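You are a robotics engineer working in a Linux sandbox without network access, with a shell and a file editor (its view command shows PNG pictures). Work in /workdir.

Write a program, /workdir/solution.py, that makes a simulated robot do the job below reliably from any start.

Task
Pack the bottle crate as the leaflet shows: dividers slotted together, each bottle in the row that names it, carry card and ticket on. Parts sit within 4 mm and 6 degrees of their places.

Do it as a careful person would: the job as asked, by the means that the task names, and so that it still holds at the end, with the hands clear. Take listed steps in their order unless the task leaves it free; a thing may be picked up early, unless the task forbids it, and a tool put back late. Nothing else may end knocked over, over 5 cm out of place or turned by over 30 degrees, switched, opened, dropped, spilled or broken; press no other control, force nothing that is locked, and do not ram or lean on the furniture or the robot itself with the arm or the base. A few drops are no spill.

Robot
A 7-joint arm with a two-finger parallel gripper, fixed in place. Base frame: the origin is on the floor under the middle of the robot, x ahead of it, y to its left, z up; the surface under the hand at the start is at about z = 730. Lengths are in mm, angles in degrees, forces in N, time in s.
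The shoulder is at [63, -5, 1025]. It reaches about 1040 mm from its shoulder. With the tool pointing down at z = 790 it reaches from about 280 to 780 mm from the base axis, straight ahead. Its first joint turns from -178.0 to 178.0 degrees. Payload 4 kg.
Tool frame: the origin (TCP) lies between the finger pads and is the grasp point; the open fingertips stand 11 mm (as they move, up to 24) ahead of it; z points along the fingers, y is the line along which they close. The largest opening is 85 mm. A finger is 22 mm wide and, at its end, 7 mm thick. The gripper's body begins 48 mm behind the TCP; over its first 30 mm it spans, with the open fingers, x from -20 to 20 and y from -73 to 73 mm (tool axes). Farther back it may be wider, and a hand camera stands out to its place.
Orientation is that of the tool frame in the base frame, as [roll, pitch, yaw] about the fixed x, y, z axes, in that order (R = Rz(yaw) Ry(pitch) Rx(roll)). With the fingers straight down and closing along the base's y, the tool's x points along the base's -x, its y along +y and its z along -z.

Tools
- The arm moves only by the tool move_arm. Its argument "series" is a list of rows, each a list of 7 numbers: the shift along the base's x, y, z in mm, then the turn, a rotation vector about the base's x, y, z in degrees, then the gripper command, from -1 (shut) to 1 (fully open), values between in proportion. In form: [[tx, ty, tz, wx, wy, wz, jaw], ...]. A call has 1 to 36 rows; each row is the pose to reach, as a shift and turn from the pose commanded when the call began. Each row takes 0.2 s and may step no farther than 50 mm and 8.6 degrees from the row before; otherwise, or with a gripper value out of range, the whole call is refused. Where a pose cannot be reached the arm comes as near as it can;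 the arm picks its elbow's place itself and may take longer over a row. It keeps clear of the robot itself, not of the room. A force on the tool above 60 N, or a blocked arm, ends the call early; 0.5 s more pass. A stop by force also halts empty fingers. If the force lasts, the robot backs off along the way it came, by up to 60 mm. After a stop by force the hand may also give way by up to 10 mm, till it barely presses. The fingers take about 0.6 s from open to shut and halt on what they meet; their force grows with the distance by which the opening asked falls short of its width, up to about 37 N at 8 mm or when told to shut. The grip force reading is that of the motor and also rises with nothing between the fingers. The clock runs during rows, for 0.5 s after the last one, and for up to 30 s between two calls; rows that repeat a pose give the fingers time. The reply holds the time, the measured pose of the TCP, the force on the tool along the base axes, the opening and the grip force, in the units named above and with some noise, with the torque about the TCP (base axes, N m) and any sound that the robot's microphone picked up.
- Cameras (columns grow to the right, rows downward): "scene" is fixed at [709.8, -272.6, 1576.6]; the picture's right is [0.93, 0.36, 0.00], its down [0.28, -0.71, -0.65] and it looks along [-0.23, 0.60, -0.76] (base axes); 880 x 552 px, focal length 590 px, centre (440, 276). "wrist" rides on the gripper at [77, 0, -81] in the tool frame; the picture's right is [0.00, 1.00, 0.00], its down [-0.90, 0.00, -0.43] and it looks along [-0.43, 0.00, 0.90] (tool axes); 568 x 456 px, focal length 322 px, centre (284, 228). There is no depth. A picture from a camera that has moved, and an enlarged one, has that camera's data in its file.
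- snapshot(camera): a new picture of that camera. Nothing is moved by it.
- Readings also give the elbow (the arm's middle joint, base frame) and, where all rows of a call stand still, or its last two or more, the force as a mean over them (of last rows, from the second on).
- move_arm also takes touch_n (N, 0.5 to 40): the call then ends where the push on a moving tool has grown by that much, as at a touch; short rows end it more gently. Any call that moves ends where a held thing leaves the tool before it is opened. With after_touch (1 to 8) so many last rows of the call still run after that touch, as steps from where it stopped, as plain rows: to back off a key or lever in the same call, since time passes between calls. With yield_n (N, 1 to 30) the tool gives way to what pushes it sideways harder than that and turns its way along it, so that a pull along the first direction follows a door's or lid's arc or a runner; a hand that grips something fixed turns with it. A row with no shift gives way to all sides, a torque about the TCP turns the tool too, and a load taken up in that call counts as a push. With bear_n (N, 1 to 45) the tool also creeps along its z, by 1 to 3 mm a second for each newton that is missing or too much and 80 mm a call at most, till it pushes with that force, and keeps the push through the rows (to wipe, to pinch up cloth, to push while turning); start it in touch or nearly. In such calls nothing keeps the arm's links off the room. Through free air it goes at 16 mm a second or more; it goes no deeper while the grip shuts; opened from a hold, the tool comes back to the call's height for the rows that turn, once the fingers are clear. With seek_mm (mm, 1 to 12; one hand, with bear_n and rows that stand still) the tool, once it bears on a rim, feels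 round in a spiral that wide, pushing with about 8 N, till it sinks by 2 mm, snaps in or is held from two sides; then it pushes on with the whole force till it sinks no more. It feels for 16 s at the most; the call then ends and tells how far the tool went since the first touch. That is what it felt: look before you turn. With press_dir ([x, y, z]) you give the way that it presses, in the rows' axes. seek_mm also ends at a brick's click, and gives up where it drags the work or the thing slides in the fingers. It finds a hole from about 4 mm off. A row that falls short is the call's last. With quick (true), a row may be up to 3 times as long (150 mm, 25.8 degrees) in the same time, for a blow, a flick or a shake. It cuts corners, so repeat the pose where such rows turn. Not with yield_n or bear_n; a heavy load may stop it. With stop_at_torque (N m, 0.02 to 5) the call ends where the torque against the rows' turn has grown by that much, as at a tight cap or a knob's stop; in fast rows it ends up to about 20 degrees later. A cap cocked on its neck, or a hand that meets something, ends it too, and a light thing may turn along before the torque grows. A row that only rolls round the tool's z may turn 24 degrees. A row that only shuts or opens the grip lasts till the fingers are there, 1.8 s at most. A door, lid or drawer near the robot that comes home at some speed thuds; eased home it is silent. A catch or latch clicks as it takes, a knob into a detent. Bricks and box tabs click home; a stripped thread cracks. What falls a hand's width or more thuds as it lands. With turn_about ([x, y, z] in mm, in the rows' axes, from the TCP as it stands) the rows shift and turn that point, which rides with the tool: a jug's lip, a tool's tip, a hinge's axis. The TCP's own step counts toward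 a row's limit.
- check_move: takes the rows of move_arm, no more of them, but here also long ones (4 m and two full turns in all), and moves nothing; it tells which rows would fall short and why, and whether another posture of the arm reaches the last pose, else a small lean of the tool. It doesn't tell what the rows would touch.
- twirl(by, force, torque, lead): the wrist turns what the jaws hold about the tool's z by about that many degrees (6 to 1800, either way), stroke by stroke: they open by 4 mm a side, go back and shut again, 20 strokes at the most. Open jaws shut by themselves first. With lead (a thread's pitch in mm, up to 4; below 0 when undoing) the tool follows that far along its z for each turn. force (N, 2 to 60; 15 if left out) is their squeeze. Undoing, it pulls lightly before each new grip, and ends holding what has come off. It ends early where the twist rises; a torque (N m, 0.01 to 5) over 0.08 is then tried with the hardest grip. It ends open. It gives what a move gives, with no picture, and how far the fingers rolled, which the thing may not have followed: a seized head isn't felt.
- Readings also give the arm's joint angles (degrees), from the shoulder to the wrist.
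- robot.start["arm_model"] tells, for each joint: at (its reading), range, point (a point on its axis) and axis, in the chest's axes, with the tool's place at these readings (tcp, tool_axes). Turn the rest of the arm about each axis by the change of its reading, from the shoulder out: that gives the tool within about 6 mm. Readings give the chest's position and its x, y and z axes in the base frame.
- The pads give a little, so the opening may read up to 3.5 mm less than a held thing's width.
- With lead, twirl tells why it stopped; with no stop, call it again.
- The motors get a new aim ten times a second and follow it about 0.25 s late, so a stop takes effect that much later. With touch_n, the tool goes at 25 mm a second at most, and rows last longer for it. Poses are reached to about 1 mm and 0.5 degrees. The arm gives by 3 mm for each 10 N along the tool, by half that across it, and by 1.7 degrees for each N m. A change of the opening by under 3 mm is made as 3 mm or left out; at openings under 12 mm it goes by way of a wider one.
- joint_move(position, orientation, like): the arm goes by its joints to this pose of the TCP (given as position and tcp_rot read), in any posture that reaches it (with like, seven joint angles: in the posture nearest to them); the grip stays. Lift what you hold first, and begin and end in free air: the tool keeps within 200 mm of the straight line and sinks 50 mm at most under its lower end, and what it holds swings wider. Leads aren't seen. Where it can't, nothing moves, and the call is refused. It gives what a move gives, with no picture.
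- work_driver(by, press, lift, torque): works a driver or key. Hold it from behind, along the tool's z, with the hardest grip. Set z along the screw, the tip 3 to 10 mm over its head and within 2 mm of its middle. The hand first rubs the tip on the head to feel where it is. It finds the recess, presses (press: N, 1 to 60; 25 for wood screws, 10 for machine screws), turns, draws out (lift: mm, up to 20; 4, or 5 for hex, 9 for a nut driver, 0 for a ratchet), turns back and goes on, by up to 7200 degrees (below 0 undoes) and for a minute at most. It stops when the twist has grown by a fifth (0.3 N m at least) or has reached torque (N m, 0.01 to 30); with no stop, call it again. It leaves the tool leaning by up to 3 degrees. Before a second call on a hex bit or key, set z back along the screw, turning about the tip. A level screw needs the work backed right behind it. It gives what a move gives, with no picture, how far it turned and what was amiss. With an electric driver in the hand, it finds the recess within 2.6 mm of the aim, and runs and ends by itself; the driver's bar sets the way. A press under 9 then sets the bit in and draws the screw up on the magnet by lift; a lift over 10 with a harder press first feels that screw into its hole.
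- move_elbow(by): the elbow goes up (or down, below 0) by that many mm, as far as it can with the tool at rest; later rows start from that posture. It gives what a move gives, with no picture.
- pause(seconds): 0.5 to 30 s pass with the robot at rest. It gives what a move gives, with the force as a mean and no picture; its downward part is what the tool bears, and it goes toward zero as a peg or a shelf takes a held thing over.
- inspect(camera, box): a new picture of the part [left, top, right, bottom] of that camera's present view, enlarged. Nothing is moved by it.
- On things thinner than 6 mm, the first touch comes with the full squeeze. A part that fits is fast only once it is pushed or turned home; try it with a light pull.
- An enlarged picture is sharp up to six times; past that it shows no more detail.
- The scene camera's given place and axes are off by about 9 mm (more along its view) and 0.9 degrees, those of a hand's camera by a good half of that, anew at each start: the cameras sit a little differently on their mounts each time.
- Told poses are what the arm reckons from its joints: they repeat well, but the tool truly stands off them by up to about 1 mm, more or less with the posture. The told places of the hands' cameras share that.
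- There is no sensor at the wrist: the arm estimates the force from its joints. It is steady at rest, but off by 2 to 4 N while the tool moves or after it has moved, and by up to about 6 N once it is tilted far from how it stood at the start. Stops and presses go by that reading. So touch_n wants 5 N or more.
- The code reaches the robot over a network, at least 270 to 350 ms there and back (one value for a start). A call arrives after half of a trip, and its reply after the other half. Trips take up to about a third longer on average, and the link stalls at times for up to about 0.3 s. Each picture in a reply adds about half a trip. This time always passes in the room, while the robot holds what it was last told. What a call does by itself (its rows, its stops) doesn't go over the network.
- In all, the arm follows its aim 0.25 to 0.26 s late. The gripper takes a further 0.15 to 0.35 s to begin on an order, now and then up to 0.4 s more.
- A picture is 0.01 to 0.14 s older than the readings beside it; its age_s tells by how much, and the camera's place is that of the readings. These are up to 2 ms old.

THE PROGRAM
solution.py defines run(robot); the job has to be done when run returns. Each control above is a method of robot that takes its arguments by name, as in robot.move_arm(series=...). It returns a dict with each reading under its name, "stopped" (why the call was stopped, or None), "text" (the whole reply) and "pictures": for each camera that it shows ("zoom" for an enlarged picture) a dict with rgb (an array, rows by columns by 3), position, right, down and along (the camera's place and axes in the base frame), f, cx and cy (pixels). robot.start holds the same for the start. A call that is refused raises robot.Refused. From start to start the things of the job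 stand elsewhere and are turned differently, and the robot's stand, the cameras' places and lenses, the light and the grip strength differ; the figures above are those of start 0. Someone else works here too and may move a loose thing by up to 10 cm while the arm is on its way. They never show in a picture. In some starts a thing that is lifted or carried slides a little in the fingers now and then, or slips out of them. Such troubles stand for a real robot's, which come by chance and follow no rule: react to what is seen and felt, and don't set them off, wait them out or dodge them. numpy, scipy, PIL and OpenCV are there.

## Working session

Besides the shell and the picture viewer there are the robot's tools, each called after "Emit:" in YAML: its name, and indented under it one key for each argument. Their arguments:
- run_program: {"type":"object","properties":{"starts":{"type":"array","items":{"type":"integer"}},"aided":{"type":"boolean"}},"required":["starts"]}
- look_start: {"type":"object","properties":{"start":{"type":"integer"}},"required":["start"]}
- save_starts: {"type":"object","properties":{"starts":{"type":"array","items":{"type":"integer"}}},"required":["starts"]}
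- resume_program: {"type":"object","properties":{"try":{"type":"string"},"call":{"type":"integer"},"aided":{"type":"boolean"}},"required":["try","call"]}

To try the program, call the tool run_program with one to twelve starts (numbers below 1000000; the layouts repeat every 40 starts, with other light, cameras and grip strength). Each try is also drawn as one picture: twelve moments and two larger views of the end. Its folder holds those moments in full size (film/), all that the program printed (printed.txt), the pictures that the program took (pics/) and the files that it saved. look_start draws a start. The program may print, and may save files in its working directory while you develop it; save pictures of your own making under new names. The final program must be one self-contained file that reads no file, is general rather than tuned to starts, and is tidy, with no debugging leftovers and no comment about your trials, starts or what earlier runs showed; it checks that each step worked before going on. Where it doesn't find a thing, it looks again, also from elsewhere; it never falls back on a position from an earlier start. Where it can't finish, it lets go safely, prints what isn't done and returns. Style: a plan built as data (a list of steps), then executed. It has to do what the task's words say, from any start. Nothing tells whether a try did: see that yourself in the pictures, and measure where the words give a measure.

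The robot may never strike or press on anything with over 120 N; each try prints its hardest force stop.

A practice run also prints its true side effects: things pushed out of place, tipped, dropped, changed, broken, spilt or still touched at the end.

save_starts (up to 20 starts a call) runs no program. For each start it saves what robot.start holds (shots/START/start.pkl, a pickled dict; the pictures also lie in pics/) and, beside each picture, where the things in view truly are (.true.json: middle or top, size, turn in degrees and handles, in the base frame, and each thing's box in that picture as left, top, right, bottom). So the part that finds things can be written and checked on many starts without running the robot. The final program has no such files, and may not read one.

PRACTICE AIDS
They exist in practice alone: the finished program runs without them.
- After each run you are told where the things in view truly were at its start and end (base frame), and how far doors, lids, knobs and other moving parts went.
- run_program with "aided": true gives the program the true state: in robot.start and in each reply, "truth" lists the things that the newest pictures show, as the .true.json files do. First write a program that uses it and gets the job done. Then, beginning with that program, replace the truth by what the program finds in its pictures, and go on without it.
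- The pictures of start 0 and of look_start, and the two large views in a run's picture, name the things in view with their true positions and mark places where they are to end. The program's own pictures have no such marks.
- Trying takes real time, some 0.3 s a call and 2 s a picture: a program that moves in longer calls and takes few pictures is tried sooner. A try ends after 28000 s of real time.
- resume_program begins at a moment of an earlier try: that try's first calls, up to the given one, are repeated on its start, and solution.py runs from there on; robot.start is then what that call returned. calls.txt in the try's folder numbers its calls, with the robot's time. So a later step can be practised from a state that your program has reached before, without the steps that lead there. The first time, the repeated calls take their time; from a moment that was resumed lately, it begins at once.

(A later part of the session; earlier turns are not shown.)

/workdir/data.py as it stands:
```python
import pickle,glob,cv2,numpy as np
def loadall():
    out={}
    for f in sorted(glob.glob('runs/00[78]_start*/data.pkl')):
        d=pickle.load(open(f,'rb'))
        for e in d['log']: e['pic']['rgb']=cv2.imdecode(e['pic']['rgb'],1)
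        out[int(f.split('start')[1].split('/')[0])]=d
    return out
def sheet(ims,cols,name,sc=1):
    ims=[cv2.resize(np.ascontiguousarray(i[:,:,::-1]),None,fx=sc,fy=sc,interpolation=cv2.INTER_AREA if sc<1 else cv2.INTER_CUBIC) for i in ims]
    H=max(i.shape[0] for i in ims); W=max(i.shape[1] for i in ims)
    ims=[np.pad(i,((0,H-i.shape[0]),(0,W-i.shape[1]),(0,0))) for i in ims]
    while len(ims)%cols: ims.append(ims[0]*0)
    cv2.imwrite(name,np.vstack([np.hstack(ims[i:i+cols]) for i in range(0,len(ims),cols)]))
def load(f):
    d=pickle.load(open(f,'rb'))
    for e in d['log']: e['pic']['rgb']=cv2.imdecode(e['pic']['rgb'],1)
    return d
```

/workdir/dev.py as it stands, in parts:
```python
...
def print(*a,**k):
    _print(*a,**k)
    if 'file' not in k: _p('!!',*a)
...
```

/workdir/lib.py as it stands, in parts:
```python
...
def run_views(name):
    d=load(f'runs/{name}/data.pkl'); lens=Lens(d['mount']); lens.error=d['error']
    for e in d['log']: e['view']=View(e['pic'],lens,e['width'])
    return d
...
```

Emit:
run_program:
  starts: [2,5,11,12,13,15,16,18,19,0]
  aided: true

```text
start 2: the program ran to its end; ended at 1093 s after 532 calls; force stops 0; side effects: none; picture: runs/019_start2/film.png
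truly, at the start (base frame, mm): bottle crate middle [325.0, 360.0, 780.0], turned -50.0 degrees; short divider middle [-19.0, 485.0, 767.0], turned -47.0 degrees; short divider middle [5.0, 508.0, 767.0], turned -47.0 degrees; short divider middle [30.0, 531.0, 767.0], turned -47.0 degrees; long divider middle [86.0, 521.0, 767.0], turned -47.0 degrees; long divider middle [111.0, 545.0, 767.0], turned -47.0 degrees; carry card middle [188.0, 617.0, 765.0], turned -47.0 degrees; round ticket middle [101.0, 406.0, 756.0], turned -47.0 degrees; small olive oil bottle middle [601.0, 156.0, 792.0], turned -146.0 degrees; small olive oil bottle middle [548.0, -18.0, 792.0], turned 29.0 degrees; small olive oil bottle middle [598.0, 272.0, 792.0], turned -72.0 degrees; small vinegar bottle middle [544.0, 99.0, 792.0], turned 103.0 degrees; small vinegar bottle middle [428.0, 103.0, 792.0], turned -45.0 degrees; small vinegar bottle middle [718.0, 152.0, 792.0], turned 2.0 degrees; small date syrup bottle middle [605.0, 39.0, 792.0], turned 140.0 degrees; small date syrup bottle middle [661.0, 95.0, 792.0], turned -109.0 degrees
truly, at the end (base frame, mm): bottle crate middle [324.0, 360.0, 780.0], turned -50.0 degrees; short divider middle [293.0, 401.0, 769.0], turned -140.0 degrees; long divider middle [345.0, 379.0, 769.0], turned -50.0 degrees; carry card middle [326.0, 364.0, 861.0], turned -50.0 degrees; round ticket middle [99.0, 402.0, 756.0], turned -49.0 degrees; small olive oil bottle middle [278.0, 421.0, 794.0], turned -46.0 degrees; small olive oil bottle middle [316.0, 453.0, 794.0], turned 159.0 degrees; small olive oil bottle middle [239.0, 388.0, 794.0], turned 28.0 degrees; small vinegar bottle middle [349.0, 414.0, 794.0], turned 55.0 degrees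; small vinegar bottle middle [272.0, 350.0, 794.0], turned 117.0 degrees; small rose water bottle middle [336.0, 275.0, 794.0], turned -83.0 degrees; divider tray middle [120.0, 554.0, 740.0], turned -47.0 degrees
ticket: the arm fell short of a pose
ticket: the arm fell short of a pose
ticket: the arm fell short of a pose
ticket: the arm fell short of a pose
ticket: the arm fell short of a pose
Giving up: the arm fell short of a pose. Not done: ticket.

start 5: the program ran to its end; ended at 856 s after 431 calls; force stops 0; side effects: none; picture: runs/019_start5/film.png
truly, at the start (base frame, mm): bottle crate middle [262.0, 433.0, 780.0], turned -50.0 degrees; short divider middle [-112.0, 571.0, 767.0], turned -43.0 degrees; short divider middle [-89.0, 596.0, 767.0], turned -43.0 degrees; short divider middle [-66.0, 621.0, 767.0], turned -43.0 degrees; long divider middle [-10.0, 615.0, 767.0], turned -43.0 degrees; long divider middle [13.0, 640.0, 767.0], turned -43.0 degrees; carry card middle [85.0, 717.0, 765.0], turned -43.0 degrees; round ticket middle [13.0, 500.0, 756.0], turned -43.0 degrees; small olive oil bottle middle [495.0, 262.0, 792.0], turned -146.0 degrees; small olive oil bottle middle [442.0, 89.0, 792.0], turned 29.0 degrees; small olive oil bottle middle [491.0, 378.0, 792.0], turned -72.0 degrees; small vinegar bottle middle [438.0, 205.0, 792.0], turned 103.0 degrees; small vinegar bottle middle [322.0, 209.0, 792.0], turned -45.0 degrees; small vinegar bottle middle [612.0, 258.0, 792.0], turned 2.0 degrees; small date syrup bottle middle [498.0, 145.0, 792.0], turned 140.0 degrees; small date syrup bottle middle [555.0, 202.0, 792.0], turned -109.0 degrees
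truly, at the end (base frame, mm): bottle crate middle [263.0, 433.0, 780.0], turned -51.0 degrees; short divider middle [266.0, 436.0, 769.0], turned -141.0 degrees; short divider middle [235.0, 475.0, 769.0], turned -141.0 degrees; short divider middle [298.0, 397.0, 769.0], turned -141.0 degrees; long divider middle [286.0, 452.0, 769.0], turned -51.0 degrees; long divider middle [247.0, 420.0, 769.0], turned -51.0 degrees; carry card middle [266.0, 435.0, 861.0], turned -51.0 degrees; round ticket middle [200.0, 381.0, 756.0], turned -51.0 degrees; small olive oil bottle middle [218.0, 492.0, 794.0], turned -62.0 degrees; small olive oil bottle middle [257.0, 524.0, 794.0], turned 141.0 degrees; small olive oil bottle middle [179.0, 462.0, 794.0], turned 13.0 degrees; small vinegar bottle middle [250.0, 455.0, 794.0], turned -153.0 degrees; small vinegar bottle middle [288.0, 486.0, 794.0], turned 39.0 degrees; small vinegar bottle middle [212.0, 424.0, 794.0], turned 98.0 degrees; small date syrup bottle middle [321.0, 448.0, 794.0], turned -121.0 degrees; small date syrup bottle middle [282.0, 416.0, 794.0], turned -13.0 degrees
rose water: stopped in row 6: the held thing left the tool; the commanded pose is now the measured one
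The crate is packed.

start 11: the program ran to its end; ended at 791 s after 378 calls; force stops 0; side effects: none; picture: runs/019_start11/film.png
truly, at the start (base frame, mm): bottle crate middle [340.0, 506.0, 780.0], turned -47.0 degrees; short divider middle [-2.0, 606.0, 767.0], turned -40.0 degrees; short divider middle [20.0, 632.0, 767.0], turned -40.0 degrees; short divider middle [42.0, 658.0, 767.0], turned -40.0 degrees; long divider middle [98.0, 655.0, 767.0], turned -40.0 degrees; long divider middle [120.0, 681.0, 767.0], turned -40.0 degrees; carry card middle [189.0, 762.0, 765.0], turned -40.0 degrees; round ticket middle [127.0, 542.0, 756.0], turned -40.0 degrees; small olive oil bottle middle [601.0, 297.0, 792.0], turned -146.0 degrees; small olive oil bottle middle [548.0, 124.0, 792.0], turned 29.0 degrees; small olive oil bottle middle [598.0, 414.0, 792.0], turned -72.0 degrees; small vinegar bottle middle [544.0, 240.0, 792.0], turned 103.0 degrees; small vinegar bottle middle [428.0, 244.0, 792.0], turned -45.0 degrees; small vinegar bottle middle [718.0, 293.0, 792.0], turned 2.0 degrees; small date syrup bottle middle [605.0, 180.0, 792.0], turned 140.0 degrees; small date syrup bottle middle [661.0, 237.0, 792.0], turned -109.0 degrees
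truly, at the end (base frame, mm): bottle crate middle [340.0, 506.0, 780.0], turned -47.0 degrees; short divider middle [342.0, 509.0, 769.0], turned -137.0 degrees; short divider middle [308.0, 546.0, 769.0], turned -137.0 degrees; short divider middle [376.0, 472.0, 769.0], turned -137.0 degrees; long divider middle [360.0, 526.0, 769.0], turned -47.0 degrees; long divider middle [324.0, 492.0, 769.0], turned -47.0 degrees; carry card middle [342.0, 509.0, 861.0], turned -47.0 degrees; round ticket middle [280.0, 450.0, 756.0], turned -46.0 degrees; small olive oil bottle middle [292.0, 564.0, 794.0], turned -43.0 degrees; small olive oil bottle middle [328.0, 598.0, 794.0], turned 147.0 degrees; small olive oil bottle middle [255.0, 530.0, 794.0], turned 16.0 degrees; small vinegar bottle middle [325.0, 527.0, 794.0], turned -154.0 degrees; small vinegar bottle middle [363.0, 561.0, 794.0], turned 43.0 degrees; small vinegar bottle middle [289.0, 493.0, 794.0], turned 105.0 degrees; small date syrup bottle middle [396.0, 525.0, 794.0], turned -116.0 degrees; small date syrup bottle middle [360.0, 490.0, 794.0], turned -6.0 degrees
The crate is packed.

start 12: the program ran to its end; ended at 830 s after 414 calls; force stops 0; side effects: none; picture: runs/019_start12/film.png
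truly, at the start (base frame, mm): bottle crate middle [410.0, 385.0, 780.0], turned -45.0 degrees; short divider middle [42.0, 489.0, 767.0], turned -43.0 degrees; short divider middle [65.0, 514.0, 767.0], turned -43.0 degrees; short divider middle [89.0, 539.0, 767.0], turned -43.0 degrees; long divider middle [145.0, 532.0, 767.0], turned -43.0 degrees; long divider middle [168.0, 557.0, 767.0], turned -43.0 degrees; carry card middle [241.0, 634.0, 765.0], turned -43.0 degrees; round ticket middle [167.0, 418.0, 756.0], turned -43.0 degrees; small olive oil bottle middle [636.0, 191.0, 792.0], turned -146.0 degrees; small olive oil bottle middle [583.0, 18.0, 792.0], turned 29.0 degrees; small olive oil bottle middle [633.0, 308.0, 792.0], turned -72.0 degrees; small vinegar bottle middle [580.0, 134.0, 792.0], turned 103.0 degrees; small vinegar bottle middle [463.0, 138.0, 792.0], turned -45.0 degrees; small vinegar bottle middle [753.0, 187.0, 792.0], turned 2.0 degrees; small date syrup bottle middle [640.0, 74.0, 792.0], turned 140.0 degrees; small date syrup bottle middle [697.0, 131.0, 792.0], turned -109.0 degrees
truly, at the end (base frame, mm): bottle crate middle [410.0, 385.0, 780.0], turned -45.0 degrees; short divider middle [414.0, 390.0, 769.0], turned -135.0 degrees; short divider middle [378.0, 424.0, 769.0], turned -135.0 degrees; short divider middle [449.0, 355.0, 769.0], turned -135.0 degrees; long divider middle [431.0, 407.0, 769.0], turned -45.0 degrees; long divider middle [396.0, 372.0, 769.0], turned -45.0 degrees; carry card middle [413.0, 389.0, 861.0], turned -45.0 degrees; round ticket middle [353.0, 328.0, 756.0], turned -45.0 degrees; small olive oil bottle middle [361.0, 442.0, 794.0], turned -41.0 degrees; small olive oil bottle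 middle [397.0, 477.0, 794.0], turned 146.0 degrees; small olive oil bottle middle [326.0, 407.0, 794.0], turned 33.0 degrees; small vinegar bottle middle [396.0, 406.0, 794.0], turned -137.0 degrees; small vinegar bottle middle [432.0, 442.0, 794.0], turned 60.0 degrees; small vinegar bottle middle [362.0, 371.0, 794.0], turned 104.0 degrees; small date syrup bottle middle [466.0, 407.0, 794.0], turned 95.0 degrees; small date syrup bottle middle [431.0, 372.0, 794.0], turned -154.0 degrees
olive oil: stopped in row 6: the held thing left the tool; the commanded pose is now the measured one
The crate is packed.

start 13: the program ran to its end; ended at 771 s after 376 calls; force stops 0; side effects: none; picture: runs/019_start13/film.png
truly, at the start (base frame, mm): bottle crate middle [343.0, 345.0, 780.0], turned -32.0 degrees; short divider middle [2.0, 483.0, 767.0], turned -45.0 degrees; short divider middle [26.0, 507.0, 767.0], turned -45.0 degrees; short divider middle [50.0, 531.0, 767.0], turned -45.0 degrees; long divider middle [106.0, 523.0, 767.0], turned -45.0 degrees; long divider middle [130.0, 547.0, 767.0], turned -45.0 degrees; carry card middle [205.0, 622.0, 765.0], turned -45.0 degrees; round ticket middle [125.0, 408.0, 756.0], turned -45.0 degrees; small olive oil bottle middle [601.0, 156.0, 792.0], turned -146.0 degrees; small olive oil bottle middle [548.0, -17.0, 792.0], turned 29.0 degrees; small olive oil bottle middle [597.0, 272.0, 792.0], turned -72.0 degrees; small vinegar bottle middle [544.0, 99.0, 792.0], turned 103.0 degrees; small vinegar bottle middle [428.0, 103.0, 792.0], turned -45.0 degrees; small vinegar bottle middle [718.0, 152.0, 792.0], turned 2.0 degrees; small date syrup bottle middle [605.0, 39.0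, 792.0], turned 140.0 degrees; small date syrup bottle middle [661.0, 96.0, 792.0], turned -109.0 degrees
truly, at the end (base frame, mm): bottle crate middle [343.0, 345.0, 780.0], turned -32.0 degrees; short divider middle [345.0, 349.0, 769.0], turned -122.0 degrees; short divider middle [302.0, 376.0, 769.0], turned -122.0 degrees; short divider middle [387.0, 322.0, 769.0], turned -123.0 degrees; long divider middle [358.0, 370.0, 769.0], turned -32.0 degrees; long divider middle [331.0, 328.0, 769.0], turned -32.0 degrees; carry card middle [345.0, 350.0, 861.0], turned -32.0 degrees; round ticket middle [299.0, 277.0, 756.0], turned -32.0 degrees; small olive oil bottle middle [282.0, 390.0, 794.0], turned -28.0 degrees; small olive oil bottle middle [309.0, 432.0, 794.0], turned 177.0 degrees; small olive oil bottle middle [255.0, 346.0, 794.0], turned 46.0 degrees; small vinegar bottle middle [324.0, 363.0, 794.0], turned 71.0 degrees; small vinegar bottle middle [351.0, 404.0, 794.0], turned -78.0 degrees; small vinegar bottle middle [296.0, 321.0, 794.0], turned -30.0 degrees; small date syrup bottle middle [366.0, 335.0, 794.0], turned -141.0 degrees; small date syrup bottle middle [340.0, 293.0, 794.0], turned -67.0 degrees
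The crate is packed.

start 15: the program ran to its end; ended at 765 s after 377 calls; force stops 0; side effects: none; picture: runs/019_start15/film.png
truly, at the start (base frame, mm): bottle crate middle [430.0, -23.0, 780.0], turned -83.0 degrees; short divider middle [274.0, 378.0, 767.0], turned -91.0 degrees; short divider middle [308.0, 377.0, 767.0], turned -91.0 degrees; short divider middle [342.0, 377.0, 767.0], turned -91.0 degrees; long divider middle [376.0, 331.0, 767.0], turned -91.0 degrees; long divider middle [410.0, 331.0, 767.0], turned -91.0 degrees; carry card middle [516.0, 329.0, 765.0], turned -91.0 degrees; round ticket middle [306.0, 237.0, 756.0], turned -91.0 degrees; small olive oil bottle middle [485.0, -315.0, 792.0], turned 169.0 degrees; small olive oil bottle middle [325.0, -400.0, 792.0], turned -16.0 degrees; small olive oil bottle middle [565.0, -230.0, 792.0], turned -117.0 degrees; small vinegar bottle middle [405.0, -315.0, 792.0], turned 58.0 degrees; small vinegar bottle middle [325.0, -230.0, 792.0], turned -90.0 degrees; small vinegar bottle middle [565.0, -400.0, 792.0], turned -43.0 degrees; small date syrup bottle middle [405.0, -400.0, 792.0], turned 95.0 degrees; small date syrup bottle middle [485.0, -400.0, 792.0], turned -154.0 degrees
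truly, at the end (base frame, mm): bottle crate middle [431.0, -23.0, 780.0], turned -83.0 degrees; short divider middle [436.0, -22.0, 769.0], turned -173.0 degrees; short divider middle [430.0, 28.0, 769.0], turned -173.0 degrees; short divider middle [442.0, -71.0, 769.0], turned -173.0 degrees; long divider middle [461.0, -19.0, 769.0], turned -83.0 degrees; long divider middle [411.0, -25.0, 769.0], turned -83.0 degrees; carry card middle [436.0, -22.0, 861.0], turned -83.0 degrees; round ticket middle [350.0, -32.0, 756.0], turned -83.0 degrees; small olive oil bottle middle [427.0, 51.0, 794.0], turned -94.0 degrees; small olive oil bottle middle [476.0, 59.0, 794.0], turned 82.0 degrees; small olive oil bottle middle [377.0, 46.0, 794.0], turned -20.0 degrees; small vinegar bottle middle [433.0, 3.0, 794.0], turned 95.0 degrees; small vinegar bottle middle [482.0, 9.0, 794.0], turned -53.0 degrees; small vinegar bottle middle [383.0, -3.0, 794.0], turned -5.0 degrees; small date syrup bottle middle [488.0, -40.0, 794.0], turned 132.0 degrees; small date syrup bottle middle [439.0, -47.0, 794.0], turned -132.0 degrees
The crate is packed.

start 16: the program ran to its end; ended at 895 s after 416 calls; force stops 0; side effects: none; picture: runs/019_start16/film.png
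truly, at the start (base frame, mm): bottle crate middle [346.0, 384.0, 780.0], turned -41.0 degrees; short divider middle [-65.0, 525.0, 767.0], turned -46.0 degrees; short divider middle [-40.0, 548.0, 767.0], turned -46.0 degrees; short divider middle [-16.0, 572.0, 767.0], turned -46.0 degrees; long divider middle [40.0, 563.0, 767.0], turned -46.0 degrees; long divider middle [64.0, 587.0, 767.0], turned -46.0 degrees; carry card middle [140.0, 660.0, 765.0], turned -46.0 degrees; round ticket middle [57.0, 448.0, 756.0], turned -46.0 degrees; small olive oil bottle middle [566.0, 191.0, 792.0], turned -146.0 degrees; small olive oil bottle middle [513.0, 18.0, 792.0], turned 29.0 degrees; small olive oil bottle middle [562.0, 308.0, 792.0], turned -72.0 degrees; small vinegar bottle middle [509.0, 135.0, 792.0], turned 103.0 degrees; small vinegar bottle middle [392.0, 138.0, 792.0], turned -45.0 degrees; small vinegar bottle middle [682.0, 188.0, 792.0], turned 2.0 degrees; small date syrup bottle middle [569.0, 74.0, 792.0], turned 140.0 degrees; small date syrup bottle middle [626.0, 131.0, 792.0], turned -109.0 degrees
truly, at the end (base frame, mm): bottle crate middle [346.0, 384.0, 780.0], turned -41.0 degrees; short divider middle [350.0, 387.0, 769.0], turned -131.0 degrees; short divider middle [312.0, 420.0, 769.0], turned -130.0 degrees; short divider middle [388.0, 355.0, 769.0], turned -131.0 degrees; long divider middle [366.0, 406.0, 769.0], turned -41.0 degrees; long divider middle [333.0, 368.0, 769.0], turned -41.0 degrees; carry card middle [140.0, 661.0, 765.0], turned -46.0 degrees; round ticket middle [57.0, 448.0, 756.0], turned -46.0 degrees; small olive oil bottle middle [293.0, 434.0, 794.0], turned -32.0 degrees; small olive oil bottle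 middle [325.0, 473.0, 794.0], turned 154.0 degrees; small olive oil bottle middle [260.0, 397.0, 794.0], turned 22.0 degrees; small vinegar bottle middle [331.0, 403.0, 794.0], turned -144.0 degrees; small vinegar bottle middle [364.0, 441.0, 794.0], turned 64.0 degrees; small vinegar bottle middle [299.0, 365.0, 794.0], turned 111.0 degrees; small date syrup bottle middle [401.0, 407.0, 794.0], turned -96.0 degrees; small date syrup bottle middle [537.0, 130.0, 756.0], turned 0.0 degrees
date syrup: stopped in row 9: the held thing left the tool; the commanded pose is now the measured one
date syrup: stopped in row 4: the held thing left the tool; the commanded pose is now the measured one
date syrup: it was not found
date syrup: it was not found
date syrup: it was not found
date syrup: it was not found
date syrup: it was not found
Giving up: it was not found. Not done: date syrup, rose water, rose water, rose water, carry card, ticket.

start 18: the program ran to its end; ended at 829 s after 397 calls; force stops 0; side effects: none; picture: runs/019_start18/film.png
truly, at the start (base frame, mm): bottle crate middle [448.0, 399.0, 780.0], turned -54.0 degrees; short divider middle [78.0, 535.0, 767.0], turned -43.0 degrees; short divider middle [101.0, 560.0, 767.0], turned -43.0 degrees; short divider middle [124.0, 585.0, 767.0], turned -43.0 degrees; long divider middle [180.0, 579.0, 767.0], turned -43.0 degrees; long divider middle [204.0, 604.0, 767.0], turned -43.0 degrees; carry card middle [276.0, 681.0, 765.0], turned -43.0 degrees; round ticket middle [203.0, 464.0, 756.0], turned -43.0 degrees; small olive oil bottle middle [672.0, 227.0, 792.0], turned -146.0 degrees; small olive oil bottle middle [619.0, 53.0, 792.0], turned 29.0 degrees;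 small olive oil bottle middle [668.0, 343.0, 792.0], turned -72.0 degrees; small vinegar bottle middle [615.0, 170.0, 792.0], turned 103.0 degrees; small vinegar bottle middle [498.0, 173.0, 792.0], turned -45.0 degrees; small vinegar bottle middle [788.0, 223.0, 792.0], turned 2.0 degrees; small date syrup bottle middle [675.0, 110.0, 792.0], turned 140.0 degrees; small date syrup bottle middle [732.0, 166.0, 792.0], turned -109.0 degrees
truly, at the end (base frame, mm): bottle crate middle [448.0, 399.0, 780.0], turned -54.0 degrees; short divider middle [451.0, 402.0, 769.0], turned -144.0 degrees; short divider middle [422.0, 442.0, 769.0], turned -144.0 degrees; short divider middle [481.0, 361.0, 769.0], turned -145.0 degrees; long divider middle [431.0, 387.0, 769.0], turned -54.0 degrees; carry card middle [452.0, 402.0, 861.0], turned -55.0 degrees; round ticket middle [381.0, 352.0, 756.0], turned -54.0 degrees; small olive oil bottle middle [367.0, 433.0, 794.0], turned -50.0 degrees; small olive oil bottle middle [448.0, 491.0, 794.0], turned 140.0 degrees; small olive oil bottle middle [407.0, 461.0, 794.0], turned 23.0 degrees; small vinegar bottle middle [436.0, 421.0, 794.0], turned -161.0 degrees; small vinegar bottle middle [478.0, 451.0, 794.0], turned 50.0 degrees; small vinegar bottle middle [397.0, 392.0, 794.0], turned 97.0 degrees; small date syrup bottle middle [507.0, 410.0, 794.0], turned -109.0 degrees; small date syrup bottle middle [466.0, 380.0, 794.0], turned 2.0 degrees; small date syrup bottle middle [425.0, 352.0, 794.0], turned 61.0 degrees
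olive oil: it was not found
The crate is packed.

start 19: the program ran to its end; ended at 771 s after 374 calls; force stops 0; side effects: none; picture: runs/019_start19/film.png
truly, at the start (base frame, mm): bottle crate middle [354.0, 436.0, 780.0], turned -41.0 degrees; short divider middle [-37.0, 574.0, 767.0], turned -41.0 degrees; short divider middle [-15.0, 600.0, 767.0], turned -41.0 degrees; short divider middle [8.0, 625.0, 767.0], turned -41.0 degrees; long divider middle [64.0, 622.0, 767.0], turned -41.0 degrees; long divider middle [86.0, 647.0, 767.0], turned -41.0 degrees; carry card middle [156.0, 727.0, 765.0], turned -41.0 degrees; round ticket middle [91.0, 508.0, 756.0], turned -41.0 degrees; small olive oil bottle middle [566.0, 262.0, 792.0], turned -146.0 degrees; small olive oil bottle middle [513.0, 89.0, 792.0], turned 29.0 degrees; small olive oil bottle middle [562.0, 379.0, 792.0], turned -72.0 degrees; small vinegar bottle middle [509.0, 205.0, 792.0], turned 103.0 degrees; small vinegar bottle middle [392.0, 209.0, 792.0], turned -45.0 degrees; small vinegar bottle middle [682.0, 258.0, 792.0], turned 2.0 degrees; small date syrup bottle middle [569.0, 145.0, 792.0], turned 140.0 degrees; small date syrup bottle middle [626.0, 202.0, 792.0], turned -109.0 degrees
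truly, at the end (base frame, mm): bottle crate middle [355.0, 437.0, 780.0], turned -41.0 degrees; short divider middle [358.0, 441.0, 769.0], turned -131.0 degrees; short divider middle [319.0, 473.0, 769.0], turned -130.0 degrees; short divider middle [396.0, 408.0, 769.0], turned -130.0 degrees; long divider middle [374.0, 459.0, 769.0], turned -41.0 degrees; long divider middle [341.0, 422.0, 769.0], turned -41.0 degrees; carry card middle [358.0, 441.0, 861.0], turned -41.0 degrees; round ticket middle [302.0, 375.0, 756.0], turned -41.0 degrees; small olive oil bottle middle [300.0, 489.0, 794.0], turned -36.0 degrees; small olive oil bottle middle [334.0, 527.0, 794.0], turned 153.0 degrees; small olive oil bottle middle [270.0, 452.0, 794.0], turned 22.0 degrees; small vinegar bottle middle [339.0, 455.0, 794.0], turned -148.0 degrees; small vinegar bottle middle [373.0, 494.0, 794.0], turned 49.0 degrees; small vinegar bottle middle [306.0, 419.0, 794.0], turned 111.0 degrees; small date syrup bottle middle [410.0, 462.0, 794.0], turned -111.0 degrees; small date syrup bottle middle [377.0, 424.0, 794.0], turned 0.0 degrees
The crate is packed.

start 0: the program ran to its end; ended at 803 s after 374 calls; force stops 0; side effects: none; picture: runs/019_start0/film.png
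truly, at the start (base frame, mm): bottle crate middle [455.0, 392.0, 780.0], turned -57.0 degrees; short divider middle [108.0, 518.0, 767.0], turned -45.0 degrees; short divider middle [132.0, 542.0, 767.0], turned -45.0 degrees; short divider middle [156.0, 566.0, 767.0], turned -45.0 degrees; long divider middle [212.0, 559.0, 767.0], turned -45.0 degrees; long divider middle [236.0, 583.0, 767.0], turned -45.0 degrees; carry card middle [311.0, 658.0, 765.0], turned -45.0 degrees; round ticket middle [231.0, 443.0, 756.0], turned -45.0 degrees; small olive oil bottle middle [707.0, 191.0, 792.0], turned -146.0 degrees; small olive oil bottle middle [654.0, 18.0, 792.0], turned 29.0 degrees; small olive oil bottle middle [704.0, 308.0, 792.0], turned -72.0 degrees; small vinegar bottle middle [651.0, 134.0, 792.0], turned 103.0 degrees; small vinegar bottle middle [534.0, 138.0, 792.0], turned -45.0 degrees; small vinegar bottle middle [824.0, 187.0, 792.0], turned 2.0 degrees; small date syrup bottle middle [711.0, 74.0, 792.0], turned 140.0 degrees; small date syrup bottle middle [767.0, 131.0, 792.0], turned -109.0 degrees
truly, at the end (base frame, mm): bottle crate middle [455.0, 392.0, 780.0], turned -58.0 degrees; short divider middle [460.0, 395.0, 769.0], turned -148.0 degrees; short divider middle [432.0, 437.0, 769.0], turned -148.0 degrees; short divider middle [487.0, 352.0, 769.0], turned -148.0 degrees; long divider middle [481.0, 408.0, 769.0], turned -57.0 degrees; long divider middle [438.0, 381.0, 769.0], turned -57.0 degrees; carry card middle [460.0, 394.0, 861.0], turned -58.0 degrees; round ticket middle [387.0, 348.0, 756.0], turned -58.0 degrees; small olive oil bottle middle [419.0, 456.0, 794.0], turned -53.0 degrees; small olive oil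 bottle middle [462.0, 484.0, 794.0], turned 137.0 degrees; small olive oil bottle middle [378.0, 431.0, 794.0], turned 21.0 degrees; small vinegar bottle middle [447.0, 414.0, 794.0], turned -150.0 degrees; small vinegar bottle middle [488.0, 442.0, 794.0], turned 48.0 degrees; small vinegar bottle middle [403.0, 388.0, 794.0], turned 109.0 degrees; small date syrup bottle middle [515.0, 399.0, 794.0], turned -113.0 degrees; small date syrup bottle middle [473.0, 373.0, 794.0], turned -1.0 degrees
The crate is packed.
```

```bash
cd /workdir && python ev.py 019
```

```text
019_start0 15 worst b11:2.1,0.5,0 b01:1.6,-1.0,0 S+1:0.9,1.5,0 b02:1.1,1.0,0 tilt 0 yaw 1.0 rows True card [[1.0, 0.9]]
019_start11 15 worst L+1:-1.0,-1.1,0 S+1:-0.6,-1.3,0 card:-0.8,-0.9,0 S+0:-0.8,-0.9,0 tilt 0 yaw 1.0 rows True card [[-0.8, -0.9]]
019_start12 15 worst S+1:-1.2,2.0,0 S+0:-0.7,2.0,0 b12:1.0,1.8,0 b02:0.0,1.8,0 tilt 0 yaw 0.0 rows True card [[-0.7, 0.5]]
019_start13 15 worst b12:-2.1,0.3,0 b01:-0.6,1.4,0 ticket:-1.3,0.5,0 b00:0.1,1.4,0 tilt 0 yaw 1.0 rows True card [[-1.0, 0.9]]
019_start15 15 worst b01:1.1,0.6,0 S+1:-1.0,0.7,0 b20:-1.2,0.1,0 S-1:-0.7,0.8,0 tilt 0 yaw 0.0 rows True card [[-0.5, -0.3], [-0.4, 0.7]]
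019_start16 12 worst b01:2.2,-1.4,0 b12:2.0,0.4,0 b02:1.6,-1.0,0 b20:1.4,-1.0,0 tilt 0 yaw 1.0 rows True card []
019_start18 15 worst ticket:-1.4,-0.3,0 b21:1.0,-1.0,0 b01:0.7,-1.1,0 b11:0.1,-1.2,0 tilt 0 yaw 1.0 rows True card [[-0.1, 0.6]]
019_start19 15 worst b11:1.1,-1.3,0 b02:1.0,1.2,0 b01:-0.6,-1.2,0 b10:1.2,0.4,0 tilt 0 yaw 1.0 rows True card [[-0.4, 0.6]]
019_start2 14 worst b11:-1.5,-1.7,0 S-1:-1.3,-1.8,0 b20:-2.0,-0.6,0 b21:-1.9,-0.3,0 tilt 0 yaw 0.0 rows True card [[-1.8, -0.3]]
019_start5 15 worst b01:0.8,-2.2,0 b00:0.5,-1.8,0 b10:-0.5,-1.6,0 b02:-0.4,-1.4,0 tilt 0 yaw 0.0 rows True card [[0.3, -0.8]]
```

```bash
cd /workdir && echo ---16; grep -B8 -A12 -m1 '!! date syrup' runs/019_start16/log.txt | cut -c1-160; grep -A5 -B5 'row 4: the held' runs/019_start16/log.txt | cut -c1-160 | head -12; echo ---2; awk '/ticket lean/{c++} c>=1' runs/019_start2/log.txt | cut -c1-500 | head -9; echo ---18; grep -B3 -A3 '!! olive' runs/019_start18/log.txt | cut -c1-300; head -6 runs/019_start18/log.txt | cut -c1-330
```

```text
---16
[243 522s]    take bottle sup 0.98 e 0.93 n 91 d [0.5 0.1 0. ] [0. 0. 0.] truth[0.1 0.5 0. ] yaw 56.0 tilt 0
[245 524s]    take bottle sup 0.99 e 1.00 n 91 d [-0.   0.2  0. ] [0. 0. 0.] truth[0.1 0.2 0. ] yaw 56.0 tilt 0
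[246 527s]    feel short -0.3 [-0.7 -0.5  1.7] 40.2
[248 529s]    see_hold bottle sup 0.96 e 0.97 n 85 d [-0.   0.5  0.1] [ 0.  0. -0.] truth[-0.1  0.8 -0.4] yaw 55.9 tilt 0
[251 536s]    stop: stopped in row 9: the held thing left the tool; the commanded pose is  [-1.1 -0.5  0.4] 0.0
[251 536s]    SOUND 0, 0.0, 0.0], [0.0, 1.0, 0.0], [0.0, 0.0, 1.0]]
heard: thud
stopped in row 9: the held thing left the tool; the commanded pose is now the measured one
[251 536s] !! date syrup: stopped in row 9: the held thing left the tool; the commanded pose is now the measured one
[268 564s]    check_crate crate sup 0.00 e 0.00 n 0 d [0. 0. 0.] [0. 0. 0.] truth[-0.9  0.5  0. ] yaw -0.4 tilt 0
[275 582s]    shown_in_place bottle sup 0.47 e 0.64 n 171 d [-5.6 -2.2  0. ] [0. 0. 0.] 
[275 582s] tints date:45/0.84 rose:-10/0.41 rose:-10/0.40 rose:-10/0.40
[275 582s] stock crate(349,386) date (622,247) rose (449,194) rose (452,77) rose (506,250) carry(141,660) ticke(59,448)
[275 582s] date syrup lean 0 strain 0 joints [  9.  41. -64.  80.  27.  78.  73.]
[277 596s]    take bottle sup 0.97 e 0.90 n 91 d [ 0.5 -0.   0. ] [0. 0. 0.] 
[279 598s]    take bottle sup 0.98 e 0.97 n 91 d [-0.2  0.2  0. ] [0. 0. 0.] 
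[280 601s]    feel short -0.3 [-0.8  0.2  1. ] 40.2
[282 604s]    see_hold bottle sup 0.97 e 1.00 n 86 d [0.2 0.6 0.7] [ 0. -0. -0.] 
[284 607s]    stop: stopped in row 4: the held thing left the tool; the commanded pose is  [-0.1  0.2  0. ] 0.0
[284 607s] !! date syrup: stopped in row 4: the held thing left the tool; the commanded pose is now the measured one
[301 636s]    check_crate crate sup 0.00 e 0.00 n 0 d [0. 0. 0.] [ 0.  0. -0.] truth[-0.9  0.5  0. ] yaw -0.4 tilt 0
[275 582s] date syrup lean 0 strain 0 joints [  9.  41. -64.  80.  27.  78.  73.]
[277 596s]    take bottle sup 0.97 e 0.90 n 91 d [ 0.5 -0.   0. ] [0. 0. 0.] 
[279 598s]    take bottle sup 0.98 e 0.97 n 91 d [-0.2  0.2  0. ] [0. 0. 0.] 
[280 601s]    feel short -0.3 [-0.8  0.2  1. ] 40.2
[282 604s]    see_hold bottle sup 0.97 e 1.00 n 86 d [0.2 0.6 0.7] [ 0. -0. -0.] 
[284 607s]    stop: stopped in row 4: the held thing left the tool; the commanded pose is  [-0.1  0.2  0. ] 0.0
[284 607s] !! date syrup: stopped in row 4: the held thing left the tool; the commanded pose is now the measured one
[301 636s]    check_crate crate sup 0.00 e 0.00 n 0 d [0. 0. 0.] [ 0.  0. -0.] truth[-0.9  0.5  0. ] yaw -0.4 tilt 0
[308 655s]    shown_in_place bottle sup 0.42 e 0.58 n 170 d [-5.  -1.9  0. ] [0. 0. 0.] 
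[308 655s] tints rose:-10/0.40 rose:-9/0.41 date:45/0.84 rose:-9/0.40
[308 655s] stock crate(349,386) rose (453,77) rose (449,194) date (626,241) rose (506,250) carry(141,659) ticke(58,448)
[308 655s] date syrup lean 0 strain 0 joints [  6.  54. -87.  79.  46.  89.  58.]
---2
[334 697s] ticket lean 5 strain 0 joints [ 46.  26. -11.  95.   5.  59. -19.]
[338 703s]    take ticket sup 0.90 e 0.92 n 107 d [ 0.2 -0.7  0. ] [ 0.   0.  -0.3] truth[ 0.4 -0.3  0. ] yaw 0.2 tilt 0
[340 706s]    take ticket sup 0.96 e 0.94 n 54 d [ 0.2 -0.3  0. ] [0. 0. 0.] truth[ 0.2 -0.   0. ] yaw 0.2 tilt 0
[341 708s]    feel short 0.1 [ 1.9  1.6 -1.4] 21.1
[347 717s]    check_crate crate sup 0.87 e 0.91 n 132 d [0.5 0.3 0. ] [ 0.   0.  -0.1] truth[0.3 0.5 0. ] yaw 0.1 tilt 0
[350 721s]    check_crate crate sup 0.82 e 0.88 n 105 d [ 0.9 -0.   0. ] [ 0.   0.  -0.6] truth[-0.6  0.5  0. ] yaw 0.6 tilt 0
[351 723s]    TEXT 13, 0.15, 0.0] width: 1.9 grasp_force: 28.4 joint angles: [96.8, 20.3, 29.0, 141.8, 55.4, 6.9, -176.2] elbow: [48.8, 148.0, 1417.9] out of reach, approached as far as the arm can: row 2 (row 2: the arm would meet the robot's body; short by 24.0 mm and 0.0 degrees) joints allow a turn about the tool's z of: [0.0, -360.0] chest position: [0.1, 0.1, 1024.8] chest axes: [[1.0, 0.0, 0.0], [0.0, 1.0, 0.0], [0.0, 0.0, 1.0]]
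[351 723s] !! ticket: the arm fell short of a pose
[354 735s]    stop: stopped in row 20: the force on the tool changed by as much as was ask [-0.4  0.9  0.6] 1.9
---18
[154 338s]    feel short 2.5 [-2.4  0.1  3.8] 24.4
[157 343s]    check_crate crate sup 0.90 e 0.82 n 170 d [-0.4  0.4  0. ] [0. 0. 0.] truth[-0.2 -0.2  0. ] yaw 0.4 tilt 0
[157 343s]    shown_in_place bottle sup 0.90 e 1.00 n 69 d [ 0.8 -1.   0. ] [0. 0. 0.] truth[-0.2 -0.9  0. ] yaw 77.4 tilt 0
[157 343s] !! olive oil: it was not found
[173 367s]    check_crate crate sup 0.00 e 0.00 n 0 d [-0.  0.  0.] [0. 0. 0.] truth[-0.3 -0.1  0. ] yaw 0.5 tilt 0
[180 387s]    shown_in_place bottle sup 0.44 e 0.62 n 171 d [5.1 5.1 0. ] [0. 0. 0.] 
[180 387s] tints vine:5/0.81 vine:5/0.81 date:43/0.87 rose:-10/0.43 rose:-10/0.44 rose:-11/0.42 oliv:104/0.60 date:43/0.88 date:43/0.89 vine:5/0.81
[26 50s] calib 1 [ 4.   3.3 -5.2] [-0.77, -0.31, -0.01] truth[ 0.2 -0.   0. ] yaw 0.5 tilt 0
[26 50s] calib 2 [ 4.   3.2 -5.2] [-0.77, -0.3, -0.03] truth[ 0.2 -0.   0. ] yaw 0.5 tilt 0
[29 59s] tints oliv:106/0.53 vine:6/0.73 date:50/0.71 rose:-18/0.31
[29 59s] tints oliv:104/0.57 vine:5/0.81 rose:-10/0.43 rose:-10/0.42 rose:-11/0.43 vine:5/0.80 date:43/0.87 oliv:105/0.59 ?:104/0.61 ?:180/0.00 date:42/0.88 vine:6/0.81
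[35 91s] stock crate(452,401) olive(668,343) vineg(498,173) rose (555,230) rose (612,286) rose (559,113) vineg(615,169) date (675,109) olive(619,53) date (729,282) vineg(789,222) carry(277,681) long (181,579) long (204,604) short(78,536) short(101,560) short(125,585) ticke(203,464)
[35 91s] long divider lean 0 strain 0 joints [ 60.  43. -33.  60.  12.  80.  76.]
```

```bash
cd /workdir && python - <<'E'
from lib import *
d=run_views('019_start16'); L=d['log']
i=[j for j,e in enumerate(L) if 'survey' in e['tag']]
prev=None
for e in L[i[7]-4:i[14]+7]:
    s=[(t['centre'],t['tilt']) for t in e['truth'] if 'date' in t['name'] and t['centre'][0]>450]
    if s and s!=prev: print(e['call'],e['tag'],s); prev=s
sheet([L[k]['view'].rgb for k in (i[7]-1,i[10],i[17])],3,'tmp/a.png',.7)
E
```

```text
241 start/find_placed [([626.0, 131.0, 792.0], 0)]
248 start/take [([626.0, 131.0, 793.0], 0)]
255 start/survey [([537.0, 130.0, 756.0], 90)]
```

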